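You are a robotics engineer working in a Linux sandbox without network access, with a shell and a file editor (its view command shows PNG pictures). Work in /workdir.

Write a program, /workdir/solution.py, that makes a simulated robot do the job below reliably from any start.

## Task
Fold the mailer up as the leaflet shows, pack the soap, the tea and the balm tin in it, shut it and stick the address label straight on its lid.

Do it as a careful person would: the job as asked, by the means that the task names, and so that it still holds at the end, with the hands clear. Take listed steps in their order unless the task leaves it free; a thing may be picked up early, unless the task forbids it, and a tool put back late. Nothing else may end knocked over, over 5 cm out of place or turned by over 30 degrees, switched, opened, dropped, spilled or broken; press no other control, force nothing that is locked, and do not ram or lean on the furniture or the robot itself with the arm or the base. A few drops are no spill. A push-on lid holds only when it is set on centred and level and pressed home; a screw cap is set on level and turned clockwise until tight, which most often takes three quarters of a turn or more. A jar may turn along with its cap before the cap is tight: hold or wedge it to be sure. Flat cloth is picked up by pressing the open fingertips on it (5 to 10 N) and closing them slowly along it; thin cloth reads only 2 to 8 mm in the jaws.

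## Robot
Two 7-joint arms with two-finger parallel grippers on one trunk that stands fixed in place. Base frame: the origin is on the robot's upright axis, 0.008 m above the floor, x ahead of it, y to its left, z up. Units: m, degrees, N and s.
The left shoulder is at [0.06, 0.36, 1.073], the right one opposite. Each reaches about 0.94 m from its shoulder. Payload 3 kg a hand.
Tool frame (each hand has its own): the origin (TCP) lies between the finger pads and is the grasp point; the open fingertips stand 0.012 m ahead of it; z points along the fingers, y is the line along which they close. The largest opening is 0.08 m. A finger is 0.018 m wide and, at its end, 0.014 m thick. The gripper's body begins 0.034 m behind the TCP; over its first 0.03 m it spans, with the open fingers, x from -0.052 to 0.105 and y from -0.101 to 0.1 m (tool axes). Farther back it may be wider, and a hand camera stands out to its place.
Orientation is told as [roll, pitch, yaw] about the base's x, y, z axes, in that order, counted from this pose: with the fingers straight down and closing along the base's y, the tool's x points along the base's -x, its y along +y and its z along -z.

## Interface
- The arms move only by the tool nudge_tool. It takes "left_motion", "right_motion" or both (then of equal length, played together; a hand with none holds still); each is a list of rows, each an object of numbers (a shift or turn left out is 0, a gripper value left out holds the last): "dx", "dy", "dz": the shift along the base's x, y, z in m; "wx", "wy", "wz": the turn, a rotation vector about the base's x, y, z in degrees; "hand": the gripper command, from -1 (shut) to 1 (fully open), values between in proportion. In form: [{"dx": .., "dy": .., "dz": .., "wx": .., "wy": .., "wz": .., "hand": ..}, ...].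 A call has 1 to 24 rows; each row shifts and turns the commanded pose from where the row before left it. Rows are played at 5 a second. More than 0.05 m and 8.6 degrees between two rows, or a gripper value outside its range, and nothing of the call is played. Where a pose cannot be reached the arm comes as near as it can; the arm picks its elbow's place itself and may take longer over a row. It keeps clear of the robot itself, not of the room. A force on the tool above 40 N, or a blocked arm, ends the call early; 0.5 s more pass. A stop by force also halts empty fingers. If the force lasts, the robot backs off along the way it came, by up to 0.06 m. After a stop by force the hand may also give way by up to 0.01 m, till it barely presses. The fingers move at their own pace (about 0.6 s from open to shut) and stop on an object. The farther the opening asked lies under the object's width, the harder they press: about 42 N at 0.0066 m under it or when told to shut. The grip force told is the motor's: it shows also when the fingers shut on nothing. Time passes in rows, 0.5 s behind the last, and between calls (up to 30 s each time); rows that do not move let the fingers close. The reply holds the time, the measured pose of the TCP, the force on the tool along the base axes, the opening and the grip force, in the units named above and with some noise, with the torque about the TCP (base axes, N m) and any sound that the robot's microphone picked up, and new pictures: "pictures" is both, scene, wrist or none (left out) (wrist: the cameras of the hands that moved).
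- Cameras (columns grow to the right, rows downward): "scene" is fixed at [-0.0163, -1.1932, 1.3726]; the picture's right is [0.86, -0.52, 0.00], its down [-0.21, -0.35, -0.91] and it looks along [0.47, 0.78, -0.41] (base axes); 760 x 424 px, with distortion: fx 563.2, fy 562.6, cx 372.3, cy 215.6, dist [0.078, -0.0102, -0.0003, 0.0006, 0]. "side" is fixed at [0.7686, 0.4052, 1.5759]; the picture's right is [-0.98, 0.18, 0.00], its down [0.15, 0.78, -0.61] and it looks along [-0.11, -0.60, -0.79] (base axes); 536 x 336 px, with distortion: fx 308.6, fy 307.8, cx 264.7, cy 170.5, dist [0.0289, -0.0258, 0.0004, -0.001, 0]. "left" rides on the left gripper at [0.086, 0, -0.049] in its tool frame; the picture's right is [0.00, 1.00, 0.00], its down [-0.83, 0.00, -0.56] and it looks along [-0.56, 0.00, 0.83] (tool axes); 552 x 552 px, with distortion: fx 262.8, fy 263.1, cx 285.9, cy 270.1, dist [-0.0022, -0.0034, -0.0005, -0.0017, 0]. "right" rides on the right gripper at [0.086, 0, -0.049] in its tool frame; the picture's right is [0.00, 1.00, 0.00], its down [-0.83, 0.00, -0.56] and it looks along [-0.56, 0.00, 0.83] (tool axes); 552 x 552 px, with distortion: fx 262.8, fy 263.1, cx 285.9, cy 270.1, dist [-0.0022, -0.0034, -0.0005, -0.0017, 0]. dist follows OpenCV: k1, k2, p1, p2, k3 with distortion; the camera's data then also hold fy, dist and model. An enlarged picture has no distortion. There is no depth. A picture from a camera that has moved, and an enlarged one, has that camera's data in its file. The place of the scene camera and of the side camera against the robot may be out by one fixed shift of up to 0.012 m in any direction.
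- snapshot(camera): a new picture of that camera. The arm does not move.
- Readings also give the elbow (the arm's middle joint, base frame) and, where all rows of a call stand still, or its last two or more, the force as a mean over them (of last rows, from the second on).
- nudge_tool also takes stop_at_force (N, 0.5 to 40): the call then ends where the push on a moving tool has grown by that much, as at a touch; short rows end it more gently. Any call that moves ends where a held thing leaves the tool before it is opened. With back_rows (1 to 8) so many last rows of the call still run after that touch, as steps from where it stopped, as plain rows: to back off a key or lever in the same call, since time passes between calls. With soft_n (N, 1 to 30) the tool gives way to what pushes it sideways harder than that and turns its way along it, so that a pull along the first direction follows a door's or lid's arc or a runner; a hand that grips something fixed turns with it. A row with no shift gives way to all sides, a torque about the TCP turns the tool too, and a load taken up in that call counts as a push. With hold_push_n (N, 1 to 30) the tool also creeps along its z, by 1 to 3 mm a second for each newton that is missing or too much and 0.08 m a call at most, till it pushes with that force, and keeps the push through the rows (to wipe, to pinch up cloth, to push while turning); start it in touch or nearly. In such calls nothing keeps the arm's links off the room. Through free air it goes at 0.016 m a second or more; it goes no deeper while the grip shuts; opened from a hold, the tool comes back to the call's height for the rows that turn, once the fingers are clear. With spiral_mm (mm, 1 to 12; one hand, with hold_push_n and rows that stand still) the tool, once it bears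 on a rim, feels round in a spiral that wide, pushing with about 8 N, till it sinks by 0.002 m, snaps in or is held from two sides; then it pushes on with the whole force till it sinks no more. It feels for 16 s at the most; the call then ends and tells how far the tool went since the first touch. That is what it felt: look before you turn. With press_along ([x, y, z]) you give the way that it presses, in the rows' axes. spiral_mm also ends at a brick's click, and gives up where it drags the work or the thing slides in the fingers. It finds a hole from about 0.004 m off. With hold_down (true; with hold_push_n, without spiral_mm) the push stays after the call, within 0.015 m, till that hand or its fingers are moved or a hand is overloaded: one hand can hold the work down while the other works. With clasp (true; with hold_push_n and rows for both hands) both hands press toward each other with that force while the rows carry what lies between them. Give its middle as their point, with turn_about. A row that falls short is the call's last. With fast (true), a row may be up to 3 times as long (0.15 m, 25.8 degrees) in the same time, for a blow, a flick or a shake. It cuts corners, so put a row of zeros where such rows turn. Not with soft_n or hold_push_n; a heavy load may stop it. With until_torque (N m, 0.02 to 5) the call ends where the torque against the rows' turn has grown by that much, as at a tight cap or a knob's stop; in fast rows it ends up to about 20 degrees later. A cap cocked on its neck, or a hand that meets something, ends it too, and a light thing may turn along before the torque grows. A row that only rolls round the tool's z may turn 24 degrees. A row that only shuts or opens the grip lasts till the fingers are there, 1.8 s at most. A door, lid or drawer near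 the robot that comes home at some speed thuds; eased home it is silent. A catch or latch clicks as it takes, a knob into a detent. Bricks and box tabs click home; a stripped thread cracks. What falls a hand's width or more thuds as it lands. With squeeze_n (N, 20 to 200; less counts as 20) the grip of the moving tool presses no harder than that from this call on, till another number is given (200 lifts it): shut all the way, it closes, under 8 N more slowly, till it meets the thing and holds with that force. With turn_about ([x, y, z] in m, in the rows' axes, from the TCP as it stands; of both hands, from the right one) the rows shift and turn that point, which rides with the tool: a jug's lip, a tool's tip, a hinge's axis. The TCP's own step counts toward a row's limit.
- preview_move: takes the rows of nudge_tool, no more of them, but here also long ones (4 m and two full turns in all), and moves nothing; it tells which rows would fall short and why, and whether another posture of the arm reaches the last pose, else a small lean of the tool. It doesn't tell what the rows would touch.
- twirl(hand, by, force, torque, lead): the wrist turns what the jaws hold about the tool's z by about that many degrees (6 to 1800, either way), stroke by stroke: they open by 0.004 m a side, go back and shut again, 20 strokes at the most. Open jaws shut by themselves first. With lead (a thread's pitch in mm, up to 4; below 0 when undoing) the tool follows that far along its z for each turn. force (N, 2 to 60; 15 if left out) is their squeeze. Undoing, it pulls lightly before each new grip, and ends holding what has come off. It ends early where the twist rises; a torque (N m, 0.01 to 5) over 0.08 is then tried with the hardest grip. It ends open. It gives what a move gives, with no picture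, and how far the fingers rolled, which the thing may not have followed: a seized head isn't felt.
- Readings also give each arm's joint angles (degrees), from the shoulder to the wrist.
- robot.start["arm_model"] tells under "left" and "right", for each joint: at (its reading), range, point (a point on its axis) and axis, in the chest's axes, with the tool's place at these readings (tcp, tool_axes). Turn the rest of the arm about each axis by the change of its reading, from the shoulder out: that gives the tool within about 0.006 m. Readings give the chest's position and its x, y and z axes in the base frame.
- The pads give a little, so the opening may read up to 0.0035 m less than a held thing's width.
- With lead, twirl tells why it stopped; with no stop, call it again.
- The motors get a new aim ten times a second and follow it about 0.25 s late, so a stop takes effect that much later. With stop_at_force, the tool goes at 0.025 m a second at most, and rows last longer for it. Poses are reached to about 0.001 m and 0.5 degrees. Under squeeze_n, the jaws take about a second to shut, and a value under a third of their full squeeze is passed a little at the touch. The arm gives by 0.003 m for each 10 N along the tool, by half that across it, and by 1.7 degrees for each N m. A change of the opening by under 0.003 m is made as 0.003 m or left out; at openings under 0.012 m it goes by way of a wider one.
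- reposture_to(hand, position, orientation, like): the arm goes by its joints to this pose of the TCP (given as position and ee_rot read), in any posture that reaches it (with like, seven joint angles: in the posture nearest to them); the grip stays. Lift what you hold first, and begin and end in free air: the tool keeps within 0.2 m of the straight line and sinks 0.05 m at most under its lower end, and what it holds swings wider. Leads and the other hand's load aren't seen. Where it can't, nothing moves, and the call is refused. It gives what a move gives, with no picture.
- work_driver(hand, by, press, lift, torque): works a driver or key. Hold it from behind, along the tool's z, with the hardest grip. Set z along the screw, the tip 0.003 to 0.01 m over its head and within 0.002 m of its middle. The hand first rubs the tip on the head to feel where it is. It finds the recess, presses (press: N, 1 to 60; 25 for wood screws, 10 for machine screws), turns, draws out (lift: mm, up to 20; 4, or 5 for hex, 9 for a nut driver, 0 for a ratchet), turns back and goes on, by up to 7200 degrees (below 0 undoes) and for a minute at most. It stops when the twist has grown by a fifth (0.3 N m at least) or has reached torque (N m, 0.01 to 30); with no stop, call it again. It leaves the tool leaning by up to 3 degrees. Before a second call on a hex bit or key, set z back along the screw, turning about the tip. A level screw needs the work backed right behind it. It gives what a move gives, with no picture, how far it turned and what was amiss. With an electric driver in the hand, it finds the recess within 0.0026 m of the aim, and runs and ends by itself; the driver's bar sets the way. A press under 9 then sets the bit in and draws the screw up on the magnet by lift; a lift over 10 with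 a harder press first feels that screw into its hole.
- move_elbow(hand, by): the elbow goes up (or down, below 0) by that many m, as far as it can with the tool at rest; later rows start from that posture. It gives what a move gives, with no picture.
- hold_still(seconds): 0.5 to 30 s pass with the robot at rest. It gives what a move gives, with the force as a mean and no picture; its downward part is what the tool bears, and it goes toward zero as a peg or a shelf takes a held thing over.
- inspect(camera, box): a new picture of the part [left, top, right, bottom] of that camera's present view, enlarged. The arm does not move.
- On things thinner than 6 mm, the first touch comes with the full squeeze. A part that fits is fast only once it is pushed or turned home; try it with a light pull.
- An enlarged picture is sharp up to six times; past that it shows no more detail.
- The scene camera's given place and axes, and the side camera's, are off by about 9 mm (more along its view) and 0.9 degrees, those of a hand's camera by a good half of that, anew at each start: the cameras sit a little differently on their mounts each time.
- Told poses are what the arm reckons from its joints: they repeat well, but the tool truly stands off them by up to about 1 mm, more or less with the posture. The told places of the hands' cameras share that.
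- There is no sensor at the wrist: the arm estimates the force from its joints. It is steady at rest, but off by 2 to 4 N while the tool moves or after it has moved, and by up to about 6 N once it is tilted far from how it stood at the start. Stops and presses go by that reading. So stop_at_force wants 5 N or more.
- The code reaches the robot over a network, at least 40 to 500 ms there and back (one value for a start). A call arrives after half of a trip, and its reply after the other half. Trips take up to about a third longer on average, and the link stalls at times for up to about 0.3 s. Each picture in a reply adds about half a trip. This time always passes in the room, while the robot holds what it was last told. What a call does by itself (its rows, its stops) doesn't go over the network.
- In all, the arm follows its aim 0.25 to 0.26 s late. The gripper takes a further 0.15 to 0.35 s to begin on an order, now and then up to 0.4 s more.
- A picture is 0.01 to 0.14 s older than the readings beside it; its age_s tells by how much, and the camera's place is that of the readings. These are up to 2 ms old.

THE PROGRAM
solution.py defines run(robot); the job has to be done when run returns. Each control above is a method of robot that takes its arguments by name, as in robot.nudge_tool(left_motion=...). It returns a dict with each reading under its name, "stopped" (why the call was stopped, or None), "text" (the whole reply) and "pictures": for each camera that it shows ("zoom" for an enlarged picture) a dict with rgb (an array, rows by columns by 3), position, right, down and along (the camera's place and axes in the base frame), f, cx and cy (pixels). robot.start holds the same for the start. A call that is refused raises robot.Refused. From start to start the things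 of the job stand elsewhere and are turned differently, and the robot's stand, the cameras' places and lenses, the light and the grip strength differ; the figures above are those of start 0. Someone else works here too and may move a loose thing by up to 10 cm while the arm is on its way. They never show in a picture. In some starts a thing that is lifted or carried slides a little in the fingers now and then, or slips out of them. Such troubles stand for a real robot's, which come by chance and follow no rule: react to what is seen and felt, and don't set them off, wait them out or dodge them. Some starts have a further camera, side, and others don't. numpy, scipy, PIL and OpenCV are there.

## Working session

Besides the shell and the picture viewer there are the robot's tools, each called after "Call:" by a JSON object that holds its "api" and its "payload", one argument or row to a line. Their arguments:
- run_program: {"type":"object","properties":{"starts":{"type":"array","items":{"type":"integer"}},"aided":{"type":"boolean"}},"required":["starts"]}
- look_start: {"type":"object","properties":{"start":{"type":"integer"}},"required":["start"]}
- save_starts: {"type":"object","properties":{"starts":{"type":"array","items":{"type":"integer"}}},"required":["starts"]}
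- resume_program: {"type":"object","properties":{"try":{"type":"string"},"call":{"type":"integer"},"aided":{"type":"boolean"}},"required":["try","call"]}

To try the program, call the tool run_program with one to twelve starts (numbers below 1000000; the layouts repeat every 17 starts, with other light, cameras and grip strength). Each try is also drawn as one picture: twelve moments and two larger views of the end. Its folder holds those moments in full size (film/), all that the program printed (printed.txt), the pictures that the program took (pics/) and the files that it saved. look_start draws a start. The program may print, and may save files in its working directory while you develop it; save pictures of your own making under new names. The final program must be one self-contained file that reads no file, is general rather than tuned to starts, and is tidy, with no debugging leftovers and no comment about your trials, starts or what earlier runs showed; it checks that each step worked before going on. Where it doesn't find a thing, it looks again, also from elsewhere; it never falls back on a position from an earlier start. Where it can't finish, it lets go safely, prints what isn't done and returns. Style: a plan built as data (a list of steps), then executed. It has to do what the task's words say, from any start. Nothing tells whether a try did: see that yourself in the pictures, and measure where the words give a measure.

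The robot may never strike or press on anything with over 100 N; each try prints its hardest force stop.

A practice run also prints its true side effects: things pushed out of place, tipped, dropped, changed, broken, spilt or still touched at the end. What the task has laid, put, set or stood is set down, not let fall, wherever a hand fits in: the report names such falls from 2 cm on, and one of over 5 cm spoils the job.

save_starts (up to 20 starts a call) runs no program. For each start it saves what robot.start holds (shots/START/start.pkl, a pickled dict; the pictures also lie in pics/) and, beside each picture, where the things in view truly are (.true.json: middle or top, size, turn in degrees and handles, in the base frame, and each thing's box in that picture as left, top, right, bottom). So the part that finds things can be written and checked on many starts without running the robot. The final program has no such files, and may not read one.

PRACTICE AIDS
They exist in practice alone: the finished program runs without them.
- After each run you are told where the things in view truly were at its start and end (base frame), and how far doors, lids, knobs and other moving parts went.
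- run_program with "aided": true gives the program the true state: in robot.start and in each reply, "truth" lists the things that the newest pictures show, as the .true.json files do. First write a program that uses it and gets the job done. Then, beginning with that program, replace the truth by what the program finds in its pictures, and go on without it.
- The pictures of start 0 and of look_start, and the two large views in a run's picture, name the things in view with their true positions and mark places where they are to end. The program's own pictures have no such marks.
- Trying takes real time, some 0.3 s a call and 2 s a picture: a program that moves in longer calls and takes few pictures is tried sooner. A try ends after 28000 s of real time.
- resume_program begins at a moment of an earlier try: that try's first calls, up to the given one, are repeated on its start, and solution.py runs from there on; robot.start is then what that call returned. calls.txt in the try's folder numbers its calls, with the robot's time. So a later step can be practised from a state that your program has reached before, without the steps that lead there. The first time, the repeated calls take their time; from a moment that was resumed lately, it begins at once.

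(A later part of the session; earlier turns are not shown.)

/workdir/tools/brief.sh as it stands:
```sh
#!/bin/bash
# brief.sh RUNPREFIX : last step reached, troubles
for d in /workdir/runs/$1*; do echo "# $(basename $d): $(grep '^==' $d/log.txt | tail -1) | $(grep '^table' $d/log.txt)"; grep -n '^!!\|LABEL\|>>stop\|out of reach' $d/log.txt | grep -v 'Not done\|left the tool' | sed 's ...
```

Call:
{"api": "run_program", "payload": {
  "starts": [3402,3403,3404,3406,3410,3401],
  "aided": true
}}

```text
start 3402: the program ran to its end; ended at 1032 s after 536 calls; force stops 0; side effects: none; picture: runs/112_start3402/film.png
truly, at the start (base frame, m): mailer middle [0.414, 0.06, 0.751], turned -94.0 degrees; soap middle [0.577, 0.354, 0.761], turned -23.0 degrees; mailer inside top [0.418, 0.06, 0.753], turned -94.0 degrees; tea middle [0.57, 0.253, 0.761], turned -89.0 degrees; balm tin middle [0.619, -0.204, 0.76], turned 29.0 degrees; address label middle [0.512, -0.326, 0.825], turned -103.0 degrees; mailer right lid wing middle [0.564, -0.064, 0.751], turned to 0.0 degrees (shut 90.0, open 0.0); label feeder middle [0.551, -0.335, 0.787], turned -103.0 degrees; mailer right back ear middle [0.483, -0.068, 0.751], turned to 0.0 degrees (shut 90.0, open 0.0); mailer left back ear middle [0.501, 0.177, 0.751], turned to 0.0 degrees (shut 90.0, open 0.0); mailer left inner wall middle [0.428, 0.252, 0.751], turned to 0.0 degrees (shut 90.0, open 0.0); mailer left lid wing middle [0.581, 0.16, 0.751], turned to 0.0 degrees (shut 90.0, open 0.0); mailer left wall top middle [0.426, 0.222, 0.751], turned to 0.0 degrees (shut 90.0, open 0.0); mailer left outer wall middle [0.424, 0.191, 0.751], turned to -0.0 degrees (shut 90.0, open 0.0);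 mailer tuck flap middle [0.646, 0.042, 0.751], turned to -0.0 degrees (shut 90.0, open 0.0); mailer lid middle [0.572, 0.048, 0.751], turned to -0.0 degrees (shut 90.0, open 0.0)
truly, at the end (base frame, m): mailer middle [0.573, 0.112, 0.751], turned -94.0 degrees; soap middle [0.578, 0.162, 0.764], turned -4.0 degrees; mailer inside top [0.577, 0.112, 0.753], turned -94.0 degrees; tea middle [0.57, 0.06, 0.764], turned -94.0 degrees; balm tin middle [0.572, 0.108, 0.763], turned 145.0 degrees; address label middle [0.574, 0.111, 0.806], turned -94.0 degrees; mailer right wall top middle [0.567, 0.012, 0.807], turned to 85.3 degrees (shut 90.0, open 0.0); mailer left wall top middle [0.58, 0.212, 0.807], turned to 82.2 degrees (shut 90.0, open 0.0); mailer left front ear middle [0.55, 0.214, 0.778], turned to 89.5 degrees (shut 90.0, open 0.0); mailer right front ear middle [0.537, 0.014, 0.778], turned to 89.4 degrees (shut 90.0, open 0.0); mailer right outer wall middle [0.566, 0.009, 0.779], turned to 89.5 degrees (shut 90.0, open 0.0); mailer left outer wall middle [0.58, 0.215, 0.779], turned to 89.5 degrees (shut 90.0, open 0.0); mailer right inner wall middle [0.567, 0.016, 0.78], turned to 93.9 degrees (shut 90.0, open 0.0); mailer right lid wing middle [0.568, 0.022, 0.784], turned to 94.7 degrees (shut 90.0, open 0.0); mailer left inner wall middle [0.58, 0.208, 0.78], turned to 97.0 degrees (shut 90.0, open 0.0); mailer left lid wing middle [0.58, 0.203, 0.784], turned to 93.6 degrees (shut 90.0, open 0.0)
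truly, parts that move: mailer right lid wing turns from 90 (shut) to 0 (open) degrees: 0 at the start, -1.5 to 172 on the way, 94.7 at the end; mailer right back ear turns from 90 (shut) to 0 (open) degrees: 0 at the start, -10.5 to 148.6 on the way, 89.5 at the end; mailer left back ear turns from 90 (shut) to 0 (open) degrees: 0 at the start, -10.5 to 147.1 on the way, 89.5 at the end; mailer left inner wall turns from 90 (shut) to 0 (open) degrees: 0 at the start, -0.1 to 105.3 on the way, 97 at the end; mailer left lid wing turns from 90 (shut) to 0 (open) degrees: 0 at the start, -1.5 to 172 on the way, 93.6 at the end; mailer left wall top turns from 90 (shut) to 0 (open) degrees: 0 at the start, -0.3 to 99.4 on the way, 82.2 at the end; mailer left outer wall turns from 90 (shut) to 0 (open) degrees: -0 at the start, -2.2 to 90.4 on the way, 89.5 at the end; mailer tuck flap turns from 90 (shut) to 0 (open) degrees: -0 at the start, -0 to 107.1 on the way, 88 at the end
The mailer is folded, packed, shut and l

start 3403: the program ran to its end; ended at 1002 s after 510 calls; force stops 0; side effects: none; picture: runs/112_start3403/film.png
truly, at the start (base frame, m): mailer middle [0.441, -0.097, 0.733], turned -113.0 degrees; soap middle [0.481, 0.225, 0.742], turned 98.0 degrees; mailer inside top [0.445, -0.099, 0.734], turned -113.0 degrees; tea middle [0.47, 0.327, 0.742], turned -155.0 degrees; balm tin middle [0.47, -0.493, 0.742], turned 102.0 degrees; address label middle [0.653, -0.361, 0.806], turned -67.0 degrees; leaflet middle [0.816, 0.218, 0.864], turned -75.0 degrees; mailer right inner wall middle [0.365, -0.274, 0.733], turned to 0.0 degrees (shut 90.0, open 0.0); mailer right back ear middle [0.465, -0.241, 0.733], turned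 to 0.0 degrees (shut 90.0, open 0.0); mailer right wall top middle [0.377, -0.246, 0.733], turned to 0.0 degrees (shut 90.0, open 0.0); mailer left inner wall middle [0.517, 0.079, 0.733], turned to 0.0 degrees (shut 90.0, open 0.0); mailer right outer wall middle [0.39, -0.217, 0.733], turned to -0.0 degrees (shut 90.0, open 0.0); mailer right lid wing middle [0.543, -0.263, 0.733], turned to 0.0 degrees (shut 90.0, open 0.0); mailer left wall top middle [0.505, 0.052, 0.733], turned to 0.0 degrees (shut 90.0, open 0.0); mailer left back ear middle [0.562, -0.015, 0.733], turned to 0.0 degrees (shut 90.0, open 0.0); mailer left outer wall middle [0.493, 0.023, 0.733], turned to -0.0 degrees (shut 90.0, open 0.0)
truly, at the end (base frame, m): mailer middle [0.543, 0.01, 0.733], turned -94.0 degrees; soap middle [0.547, 0.057, 0.745], turned 176.0 degrees; mailer inside top [0.547, 0.01, 0.734], turned -94.0 degrees; tea middle [0.538, -0.044, 0.745], turned -94.0 degrees; balm tin middle [0.541, 0.006, 0.745], turned 83.0 degrees; address label middle [0.543, 0.01, 0.787], turned -94.0 degrees; mailer right wall top middle [0.536, -0.09, 0.788], turned to 85.8 degrees (shut 90.0, open 0.0); mailer left wall top middle [0.55, 0.11, 0.788], turned to 81.6 degrees (shut 90.0, open 0.0); mailer right front ear middle [0.506, -0.087, 0.759], turned to 89.4 degrees (shut 90.0, open 0.0); mailer left front ear middle [0.521, 0.112, 0.759], turned to 89.5 degrees (shut 90.0, open 0.0); mailer right outer wall middle [0.536, -0.093, 0.761], turned to 89.5 degrees (shut 90.0, open 0.0); mailer right inner wall middle [0.536, -0.086, 0.761], turned to 93.4 degrees (shut 90.0, open 0.0); mailer right lid wing middle [0.537, -0.08, 0.766], turned to 93.8 degrees (shut 90.0, open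 0.0); mailer left outer wall middle [0.551, 0.114, 0.761], turned to 89.5 degrees (shut 90.0, open 0.0); mailer left inner wall middle [0.55, 0.107, 0.762], turned to 97.5 degrees (shut 90.0, open 0.0); mailer left lid wing middle [0.551, 0.101, 0.766], turned to 93.9 degrees (shut 90.0, open 0.0)
truly, parts that move: mailer right inner wall turns from 90 (shut) to 0 (open) degrees: 0 at the start, -0.7 to 104.9 on the way, 93.4 at the end; mailer right back ear turns from 90 (shut) to 0 (open) degrees: 0 at the start, -8.9 to 151.1 on the way, 89.5 at the end; mailer right wall top turns from 90 (shut) to 0 (open) degrees: 0 at the start, -1.1 to 99.6 on the way, 85.8 at the end; mailer left inner wall turns from 90 (shut) to 0 (open) degrees: 0 at the start, 0 to 107.7 on the way, 97.5 at the end; mailer right outer wall turns from 90 (shut) to 0 (open) degrees: -0 at the start, -1.3 to 90.4 on the way, 89.5 at the end; mailer right lid wing turns from 90 (shut) to 0 (open) degrees: 0 at the start, -1.4 to 172 on the way, 93.8 at the end; mailer left wall top turns from 90 (shut) to 0 (open) degrees: 0 at the start, -0.3 to 99.3 on the way, 81.6 at the end; mailer left back ear turns from 90 (shut) to 0 (open) degrees: 0 at the start, -8.9 to 150.5 on the way, 89.5 at the end
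The mailer is folded, packed, shut and l

start 3404: the program ran to its end; ended at 1031 s after 486 calls; force stops 0; side effects: none; picture: runs/112_start3404/film.png
truly, at the start (base frame, m): mailer middle [0.642, -0.071, 0.738], turned -21.0 degrees; soap middle [0.519, 0.135, 0.747], turned 52.0 degrees; mailer inside top [0.644, -0.067, 0.739], turned -21.0 degrees; tea middle [0.48, 0.281, 0.747], turned -155.0 degrees; balm tin middle [0.658, -0.253, 0.747], turned 151.0 degrees; address label middle [0.833, -0.341, 0.812], turned -119.0 degrees; mailer left lid wing middle [0.595, 0.118, 0.738], turned to 0.0 degrees (shut 90.0, open 0.0); mailer left back ear middle [0.556, 0.046, 0.738], turned to 0.0 degrees (shut 90.0, open 0.0); mailer lid middle [0.699, 0.077, 0.738], turned to -0.0 degrees (shut 90.0, open 0.0); mailer tuck flap middle [0.726, 0.146, 0.738], turned to -0.0 degrees (shut 90.0, open 0.0); mailer back wall middle [0.671, 0.004, 0.738], turned to -0.0 degrees (shut 90.0, open 0.0); mailer left outer wall middle [0.52, -0.024, 0.738], turned to -0.0 degrees (shut 90.0, open 0.0); mailer left wall top middle [0.491, -0.013, 0.738], turned to 0.0 degrees (shut 90.0, open 0.0); mailer left inner wall middle [0.463, -0.002, 0.738], turned to 0.0 degrees (shut 90.0, open 0.0); mailer right lid wing middle [0.804, 0.037, 0.738], turned to 0.0 degrees (shut 90.0, open 0.0); mailer front wall middle [0.613, -0.146, 0.738], turned to -0.0 degrees (shut 90.0, open 0.0)
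truly, at the end (base frame, m): mailer middle [0.563, 0.002, 0.738], turned -93.0 degrees; soap middle [0.565, 0.049, 0.75], turned 177.0 degrees; mailer inside top [0.567, 0.002, 0.739], turned -93.0 degrees; tea middle [0.559, -0.05, 0.75], turned -94.0 degrees; balm tin middle [0.559, -0.001, 0.75], turned 121.0 degrees; address label middle [0.563, 0.002, 0.792], turned -93.0 degrees; mailer right wall top middle [0.557, -0.098, 0.793], turned to 88.5 degrees (shut 90.0, open 0.0); mailer left wall top middle [0.569, 0.102, 0.793], turned to 85.8 degrees (shut 90.0, open 0.0); mailer right front ear middle [0.527, -0.096, 0.764], turned to 89.4 degrees (shut 90.0, open 0.0); mailer left front ear middle [0.539, 0.104, 0.764], turned to 89.4 degrees (shut 90.0, open 0.0); mailer right outer wall middle [0.557, -0.101, 0.766], turned to 89.5 degrees (shut 90.0, open 0.0); mailer right lid wing middle [0.558, -0.088, 0.771], turned to 94.5 degrees (shut 90.0, open 0.0); mailer right inner wall middle [0.557, -0.094, 0.766], turned to 90.8 degrees (shut 90.0, open 0.0); mailer left outer wall middle [0.569, 0.106, 0.766], turned to 89.5 degrees (shut 90.0, open 0.0); mailer left inner wall middle [0.569, 0.098, 0.767], turned to 93.4 degrees (shut 90.0, open 0.0); mailer left lid wing middle [0.569, 0.092, 0.771], turned to 95.6 degrees (shut 90.0, open 0.0)
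truly, parts that move: mailer left lid wing turns from 90 (shut) to 0 (open) degrees: 0 at the start, -1.4 to 172 on the way, 95.6 at the end; mailer left back ear turns from 90 (shut) to 0 (open) degrees: 0 at the start, -8.7 to 153.5 on the way, 89.5 at the end; mailer lid turns from 90 (shut) to 0 (open) degrees: -0 at the start, -38.8 to 91.5 on the way, 91.5 at the end; mailer tuck flap turns from 90 (shut) to 0 (open) degrees: -0 at the start, -0.2 to 108.3 on the way, 88 at the end; mailer back wall turns from 90 (shut) to 0 (open) degrees: -0 at the start, -0 to 139.8 on the way, 91.1 at the end; mailer left outer wall turns from 90 (shut) to 0 (open) degrees: -0 at the start, -3 to 90.4 on the way, 89.5 at the end; mailer left wall top turns from 90 (shut) to 0 (open) degrees: 0 at the start, -0.5 to 99.2 on the way, 85.8 at the end; mailer left inner wall turns from 90 (shut) to 0 (open) degrees: 0 at the start, -0.2 to 107.8 on the way, 93.4 at the end
The mailer is folded, packed, shut and l

start 3406: the program ran to its end; ended at 1051 s after 475 calls; force stops 0; side effects: none; picture: runs/112_start3406/film.png
truly, at the start (base frame, m): mailer middle [0.525, -0.008, 0.75], turned -77.0 degrees; soap middle [0.758, 0.18, 0.76], turned 14.0 degrees; mailer inside top [0.529, -0.007, 0.752], turned -77.0 degrees; tea middle [0.713, 0.336, 0.76], turned 36.0 degrees; balm tin middle [0.722, -0.476, 0.759], turned -101.0 degrees; address label middle [0.842, -0.363, 0.824], turned -98.0 degrees; mailer left inner wall middle [0.48, 0.179, 0.75], turned to 0.0 degrees (shut 90.0, open 0.0); mailer left wall top middle [0.487, 0.149, 0.75], turned to 0.0 degrees (shut 90.0, open 0.0); mailer left outer wall middle [0.494, 0.119, 0.75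], turned to -0.0 degrees (shut 90.0, open 0.0); mailer left back ear middle [0.573, 0.129, 0.75], turned to 0.0 degrees (shut 90.0, open 0.0); mailer right inner wall middle [0.569, -0.195, 0.75], turned to 0.0 degrees (shut 90.0, open 0.0); mailer left front ear middle [0.42, 0.093, 0.75], turned to -0.0 degrees (shut 90.0, open 0.0); mailer right wall top middle [0.562, -0.166, 0.75], turned to 0.0 degrees (shut 90.0, open 0.0); mailer left lid wing middle [0.654, 0.137, 0.75], turned to 0.0 degrees (shut 90.0, open 0.0); mailer right front ear middle [0.477, -0.146, 0.75], turned to -0.0 degrees (shut 90.0, open 0.0); mailer right outer wall middle [0.555, -0.136, 0.75], turned to -0.0 degrees (shut 90.0, open 0.0)
truly, at the end (base frame, m): mailer middle [0.578, -0.006, 0.75], turned -96.0 degrees; soap middle [0.582, 0.044, 0.763], turned -6.0 degrees; mailer inside top [0.582, -0.007, 0.752], turned -96.0 degrees; tea middle [0.573, -0.059, 0.763], turned 84.0 degrees; balm tin middle [0.576, -0.011, 0.762], turned -122.0 degrees; address label middle [0.577, -0.006, 0.805], turned -97.0 degrees; mailer right wall top middle [0.567, -0.106, 0.806], turned to 86.2 degrees (shut 90.0, open 0.0); mailer left wall top middle [0.589, 0.093, 0.806], turned to 82.6 degrees (shut 90.0, open 0.0); mailer right front ear middle [0.537, -0.103, 0.777], turned to 89.4 degrees (shut 90.0, open 0.0); mailer right outer wall middle [0.567, -0.109, 0.778], turned to 89.5 degrees (shut 90.0, open 0.0); mailer left front ear middle [0.559, 0.096, 0.777], turned to 89.5 degrees (shut 90.0, open 0.0); mailer right inner wall middle [0.568, -0.102, 0.779], turned to 93.0 degrees (shut 90.0, open 0.0); mailer right lid wing middle [0.569, -0.096, 0.783], turned to 95.9 degrees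 (shut 90.0, open 0.0); mailer left outer wall middle [0.589, 0.097, 0.778], turned to 89.5 degrees (shut 90.0, open 0.0); mailer left inner wall middle [0.589, 0.09, 0.779], turned to 96.6 degrees (shut 90.0, open 0.0); mailer left lid wing middle [0.589, 0.083, 0.783], turned to 95.8 degrees (shut 90.0, open 0.0)
truly, parts that move: mailer left inner wall turns from 90 (shut) to 0 (open) degrees: 0 at the start, -0.1 to 107.1 on the way, 96.6 at the end; mailer left wall top turns from 90 (shut) to 0 (open) degrees: 0 at the start, -0.3 to 99.3 on the way, 82.6 at the end; mailer left outer wall turns from 90 (shut) to 0 (open) degrees: -0 at the start, -2.8 to 90.4 on the way, 89.5 at the end; mailer left back ear turns from 90 (shut) to 0 (open) degrees: 0 at the start, -9.2 to 138.9 on the way, 89.5 at the end; mailer right inner wall turns from 90 (shut) to 0 (open) degrees: 0 at the start, -0.6 to 109 on the way, 93 at the end; mailer left front ear turns from 90 (shut) to 0 (open) degrees: -0 at the start, -0.9 to 171 on the way, 89.5 at the end; mailer right wall top turns from 90 (shut) to 0 (open) degrees: 0 at the start, -0.9 to 99.5 on the way, 86.2 at the end; mailer left lid wing turns from 90 (shut) to 0 (open) degrees: 0 at the start, -1.4 to 172 on the way, 95.8 at the end
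The mailer is folded, packed, shut and l

start 3410: the program ran to its end; ended at 1223 s after 556 calls; force stops 0; side effects: none; picture: runs/112_start3410/film.png
truly, at the start (base frame, m): mailer middle [0.493, -0.151, 0.751], turned -107.0 degrees; soap middle [0.494, 0.229, 0.76], turned -35.0 degrees; mailer inside top [0.497, -0.152, 0.752], turned -107.0 degrees; tea middle [0.648, 0.1, 0.76], turned -177.0 degrees; balm tin middle [0.393, -0.474, 0.76], turned 167.0 degrees; address label middle [0.617, -0.407, 0.824], turned -110.0 degrees; mailer right inner wall middle [0.437, -0.334, 0.751], turned to 0.0 degrees (shut 90.0, open 0.0); mailer right wall top middle [0.446, -0.305, 0.751], turned to 0.0 degrees (shut 90.0, open 0.0); mailer left front ear middle [0.454, -0.01, 0.751], turned to -0.0 degrees (shut 90.0, open 0.0); label feeder middle [0.655, -0.42, 0.787], turned -110.0 degrees; mailer right back ear middle [0.532, -0.291, 0.751], turned to 0.0 degrees (shut 90.0, open 0.0); mailer right outer wall middle [0.455, -0.276, 0.751], turned to -0.0 degrees (shut 90.0, open 0.0); mailer right lid wing middle [0.613, -0.304, 0.751], turned to 0.0 degrees (shut 90.0, open 0.0); mailer left wall top middle [0.541, 0.004, 0.751], turned to 0.0 degrees (shut 90.0, open 0.0); mailer left outer wall middle [0.532, -0.025, 0.751], turned to -0.0 degrees (shut 90.0, open 0.0); mailer left inner wall middle [0.549, 0.033, 0.751], turned to 0.0 degrees (shut 90.0, open 0.0)
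truly, at the end (base frame, m): mailer middle [0.556, -0.003, 0.751], turned -96.0 degrees; soap middle [0.56, 0.045, 0.763], turned -5.0 degrees; mailer inside top [0.56, -0.004, 0.752], turned -96.0 degrees; tea middle [0.549, -0.054, 0.763], turned -96.0 degrees; balm tin middle [0.553, -0.007, 0.763], turned 142.0 degrees; address label middle [0.555, -0.002, 0.805], turned -96.0 degrees; mailer right wall top middle [0.546, -0.103, 0.806], turned to 87.6 degrees (shut 90.0, open 0.0); mailer left wall top middle [0.566, 0.097, 0.806], turned to 82.8 degrees (shut 90.0, open 0.0); mailer right front ear middle [0.517, -0.1, 0.777], turned to 89.4 degrees (shut 90.0, open 0.0); mailer right outer wall middle [0.546, -0.106, 0.779], turned to 89.5 degrees (shut 90.0, open 0.0); mailer left front ear middle [0.536, 0.099, 0.777], turned to 89.5 degrees (shut 90.0, open 0.0); mailer right inner wall middle [0.547, -0.099, 0.779], turned to 91.7 degrees (shut 90.0, open 0.0); mailer right lid wing middle [0.548, -0.093, 0.784], turned to 96.4 degrees (shut 90.0, open 0.0); mailer left outer wall middle [0.567, 0.1, 0.779], turned to 89.5 degrees (shut 90.0, open 0.0); mailer right back ear middle [0.575, -0.106, 0.776], turned to 89.5 degrees (shut 90.0, open 0.0); mailer left inner wall middle [0.566, 0.093, 0.78], turned to 96.4 degrees (shut 90.0, open 0.0)
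truly, parts that move: mailer right inner wall turns from 90 (shut) to 0 (open) degrees: 0 at the start, -0.6 to 108.9 on the way, 91.7 at the end; mailer right wall top turns from 90 (shut) to 0 (open) degrees: 0 at the start, -1 to 99.6 on the way, 87.6 at the end; mailer left front ear turns from 90 (shut) to 0 (open) degrees: -0 at the start, -0.9 to 170.8 on the way, 89.5 at the end; mailer right back ear turns from 90 (shut) to 0 (open) degrees: 0 at the start, -9.4 to 154.3 on the way, 89.5 at the end; mailer right outer wall turns from 90 (shut) to 0 (open) degrees: -0 at the start, -1.5 to 90.4 on the way, 89.5 at the end; mailer right lid wing turns from 90 (shut) to 0 (open) degrees: 0 at the start, -1.2 to 172 on the way, 96.4 at the end; mailer left wall top turns from 90 (shut) to 0 (open) degrees: 0 at the start, -0.5 to 99.5 on the way, 82.8 at the end; mailer left outer wall turns from 90 (shut) to 0 (open) degrees: -0 at the start, -3 to 90.4 on the way, 89.5 at the end
The mailer is folded, packed, shut and l

start 3401: the program ran to its end; ended at 1108 s after 506 calls; force stops 0; side effects: none; picture: runs/112_start3401/film.png
truly, at the start (base frame, m): mailer middle [0.606, -0.031, 0.745], turned -91.0 degrees; soap middle [0.709, 0.264, 0.754], turned -150.0 degrees; mailer inside top [0.61, -0.031, 0.746], turned -91.0 degrees; tea middle [0.624, 0.271, 0.754], turned -8.0 degrees; balm tin middle [0.58, -0.352, 0.754], turned -156.0 degrees; address label middle [0.864, -0.393, 0.818], turned -106.0 degrees; mailer left front ear middle [0.529, 0.093, 0.745], turned to -0.0 degrees (shut 90.0, open 0.0); mailer left inner wall middle [0.608, 0.161, 0.745], turned to 0.0 degrees (shut 90.0, open 0.0); mailer left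 wall top middle [0.608, 0.131, 0.745], turned to 0.0 degrees (shut 90.0, open 0.0); mailer right inner wall middle [0.604, -0.223, 0.745], turned to 0.0 degrees (shut 90.0, open 0.0); mailer right front ear middle [0.526, -0.153, 0.745], turned to -0.0 degrees (shut 90.0, open 0.0); mailer right wall top middle [0.604, -0.193, 0.745], turned to 0.0 degrees (shut 90.0, open 0.0); mailer left outer wall middle [0.608, 0.1, 0.745], turned to -0.0 degrees (shut 90.0, open 0.0); mailer right outer wall middle [0.605, -0.162, 0.745], turned to -0.0 degrees (shut 90.0, open 0.0); mailer right back ear middle [0.683, -0.154, 0.745], turned to 0.0 degrees (shut 90.0, open 0.0); mailer left back ear middle [0.686, 0.091, 0.745], turned to 0.0 degrees (shut 90.0, open 0.0)
truly, at the end (base frame, m): mailer middle [0.585, 0.003, 0.745], turned -94.0 degrees; soap middle [0.588, 0.051, 0.757], turned 177.0 degrees; mailer inside top [0.589, 0.003, 0.746], turned -94.0 degrees; tea middle [0.581, -0.051, 0.757], turned 86.0 degrees; balm tin middle [0.583, 0.0, 0.757], turned 164.0 degrees; address label middle [0.584, 0.005, 0.799], turned -94.0 degrees; mailer right wall top middle [0.579, -0.097, 0.8], turned to 87.5 degrees (shut 90.0, open 0.0); mailer left wall top middle [0.591, 0.103, 0.8], turned to 82.8 degrees (shut 90.0, open 0.0); mailer right front ear middle [0.549, -0.095, 0.771], turned to 89.4 degrees (shut 90.0, open 0.0); mailer right outer wall middle [0.578, -0.1, 0.772], turned to 89.5 degrees (shut 90.0, open 0.0); mailer left front ear middle [0.562, 0.105, 0.771], turned to 89.5 degrees (shut 90.0, open 0.0); mailer right inner wall middle [0.579, -0.093, 0.773], turned to 91.8 degrees (shut 90.0, open 0.0); mailer right lid wing middle [0.58, -0.087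, 0.777], turned to 95.1 degrees (shut 90.0, open 0.0); mailer left outer wall middle [0.592, 0.106, 0.772], turned to 89.5 degrees (shut 90.0, open 0.0); mailer left inner wall middle [0.591, 0.099, 0.773], turned to 96.4 degrees (shut 90.0, open 0.0); mailer left lid wing middle [0.592, 0.093, 0.777], turned to 95.6 degrees (shut 90.0, open 0.0)
truly, parts that move: mailer left front ear turns from 90 (shut) to 0 (open) degrees: -0 at the start, -0.9 to 171.6 on the way, 89.5 at the end; mailer left inner wall turns from 90 (shut) to 0 (open) degrees: 0 at the start, -0.4 to 105.7 on the way, 96.4 at the end; mailer left wall top turns from 90 (shut) to 0 (open) degrees: 0 at the start, -0.8 to 99.2 on the way, 82.8 at the end; mailer right inner wall turns from 90 (shut) to 0 (open) degrees: 0 at the start, -0.8 to 103.1 on the way, 91.8 at the end; mailer right front ear turns from 90 (shut) to 0 (open) degrees: -0 at the start, -0.9 to 171.7 on the way, 89.4 at the end; mailer right wall top turns from 90 (shut) to 0 (open) degrees: 0 at the start, -1.1 to 99.5 on the way, 87.5 at the end; mailer left outer wall turns from 90 (shut) to 0 (open) degrees: -0 at the start, -2.9 to 90.4 on the way, 89.5 at the end; mailer right outer wall turns from 90 (shut) to 0 (open) degrees: -0 at the start, -0.3 to 90.4 on the way, 89.5 at the end
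The mailer is folded, packed, shut and l
```

```bash
cd /workdir && tools/brief.sh 112 2>&1 | cut -c1-220 | head -120
```

```text
# 112_start3401: == 23 stick the label on (call 472) | table [483.7   0.  742.9] -6.0 box [572.   0.] turn [672. -20.] flat [556. -72.] edge [556. -76.]
212:!! Could not pack the soap: the soap is not in the hand.
216:!! After trying to pack the soap, the soap does not show in the box.
303: HELD LABEL 0.78 {'aside': 1.6, 'ahead': 5.9, 'skew': -0.2, 'droop': -3.9} [-0.6  2.6 49. ]
313: LABEL 0.98 [-1.9  2.5  0.4] 0.3
314:!! The mailer is folded, packed, shut and labelled.
# 112_start3402: == 23 stick the label on (call 495) | table [306.1   0.  749.4] 1.3 box [564. 116.] turn [516. 116.] flat [476.  20.] edge [384. -76.]
222:!! Could not pack the tea: the tea is not in the hand.
226:!! After trying to pack the tea, the tea does not show in the box.
322: HELD LABEL 0.7 {'aside': 1.7, 'ahead': 0.0, 'skew': 0.1, 'droop': 4.0} [-0.3 -2.5 42.6]
335: LABEL 0.96 [ 1.1 -1.6  0.5] -0.4
336:!! The mailer is folded, packed, shut and labelled.
# 112_start3403: == 23 stick the label on (call 473) | table [305.5   0.  731.4] 6.8 box [544.  12.] turn [524.   4.] flat [488. -72.] edge [392. -76.]
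302: HELD LABEL 0.69 {'aside': 3.1, 'ahead': -0.3, 'skew': 0.3, 'droop': -4.0} [-0.1  3.3 43.1]
313: LABEL 0.95 [-0.5 -1.3  0.2] -0.2
314:!! The mailer is folded, packed, shut and labelled.
# 112_start3404: == 23 stick the label on (call 450) | table [406.4   0.  736.2] 4.3 box [560.   0.] turn [596.   4.] flat [492. -72.] edge [492. -76.]
285: HELD LABEL 0.74 {'aside': 3.5, 'ahead': -1.0, 'skew': 0.1, 'droop': -4.0} [ 0.5  3.4 42.7]
298: LABEL 0.96 [-0.6 -0.3  1. ] 0.6
299:!! The mailer is folded, packed, shut and labelled.
# 112_start3406: == 23 stick the label on (call 438) | table [418.6   0.  749. ] 4.2 box [560.   0.] turn [608.   8.] flat [504. -72.] edge [504. -76.]
292: HELD LABEL 0.74 {'aside': 4.0, 'ahead': 5.1, 'skew': 0.5, 'droop': -3.9} [ 1.3  3.1 47.1]
302: LABEL 0.96 [-2.7 -0.7  0.3] -0.5
303:!! The mailer is folded, packed, shut and labelled.
# 112_start3410: == 23 stick the label on (call 519) | table [316.4   0.  749.5] 2.8 box [548.   0.] turn [492.   4.] flat [488. -72.] edge [400. -76.]
215:!! Could not pack the soap: the soap is not in the hand.
219:!! After trying to pack the soap, the soap does not show in the box.
221: 348 pick_up/travel  |1,-2 1 t0|| >>left hand out of reach, approached as far as the arm can: row 3 (row 3: the arm would meet the robot's body; s
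222:!! Could not pack the soap: the left arm cannot reach.
226:!! After trying to pack the soap, the soap does not show in the box.
316: HELD LABEL 0.73 {'aside': 4.2, 'ahead': 6.0, 'skew': 0.5, 'droop': -3.9} [ 0.8  3.  49.4]
326: LABEL 0.91 [-2.9  0.3  0.3] -0.6
327:!! The mailer is folded, packed, shut and labelled.
```

```bash
cd /workdir && cat mk.py && wc -l dev/*.py && grep -n "label_place" dev/*.py
```

```text
#!/usr/bin/env python3
"""mk.py [last step] | mk.py RUN step [last]  (resume; prints the call) | mk.py final"""
import sys,pickle,zlib,base64,py_compile,os
os.chdir('/workdir'); a=sys.argv[1:]
s=''.join(open(f'dev/{n}.py').read() for n in('core','sight','bench','steps'))
if a!=['final']:
    s+=open('dev/dbg.py').read(); first,saved=0,{}
    if a and 'start' in a[0]:
        first,*call=map(int,a[1].split('@')); saved=pickle.load(open(f'runs/{a[0]}/state_{first:02d}.pkl','rb')); saved.update({'n':call[0],'skip':1} if call else {}); print('resume',a[0],'call',saved['n']); a=a[2:]
    s+=f"FIRST,LAST={first},{a[0] if a else 99}\nSAVED=pickle.loads(zlib.decompress(base64.b64decode({base64.b64encode(zlib.compress(pickle.dumps(saved)))})))\n"
open('solution.py','w').write(s); py_compile.compile('solution.py',doraise=True)
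   203 dev/bench.py
    27 dev/collect.py
   335 dev/core.py
    98 dev/dbg.py
   115 dev/dbg_old.py
    79 dev/fake.py
  1510 dev/final_v1.py
    15 dev/geo.py
    11 dev/held.py
    90 dev/lib0.py
    22 dev/looks.py
    42 dev/off.py
    12 dev/settles.py
   210 dev/sight.py
   770 dev/steps.py
   406 dev/steps_old.py
    12 dev/surveys.py
  3957 total
dev/dbg.py:74:        r=_fit(t,views,*a,**k); L=label_place(bench); log(' LABEL',round(r,2),L.into(t.frame.out((0,0,LABEL_HEIGHT))),round(wrap(t.frame.yaw-L.yaw),1)); dump(views,[t],'label'); return r
dev/final_v1.py:1352:def label_place(bench):
dev/final_v1.py:1387:    lid, hand = label_place(bench), take_label(rig, bench)
dev/final_v1.py:1413:    lid, white = label_place(bench), bench.things['label']
dev/held.py:6:    r=R(); r.aim={hand:label_hold(label_place(b).sub((3*(run<'107'),0,0)),hand,8,70)}; b.view=lambda h:View(load_pic(f),b.mounts[h])
dev/steps.py:611:def label_place(bench):
dev/steps.py:647:    lid, hand = label_place(bench), take_label(rig, bench)
dev/steps.py:673:    lid, white = label_place(bench), bench.things['label']
```

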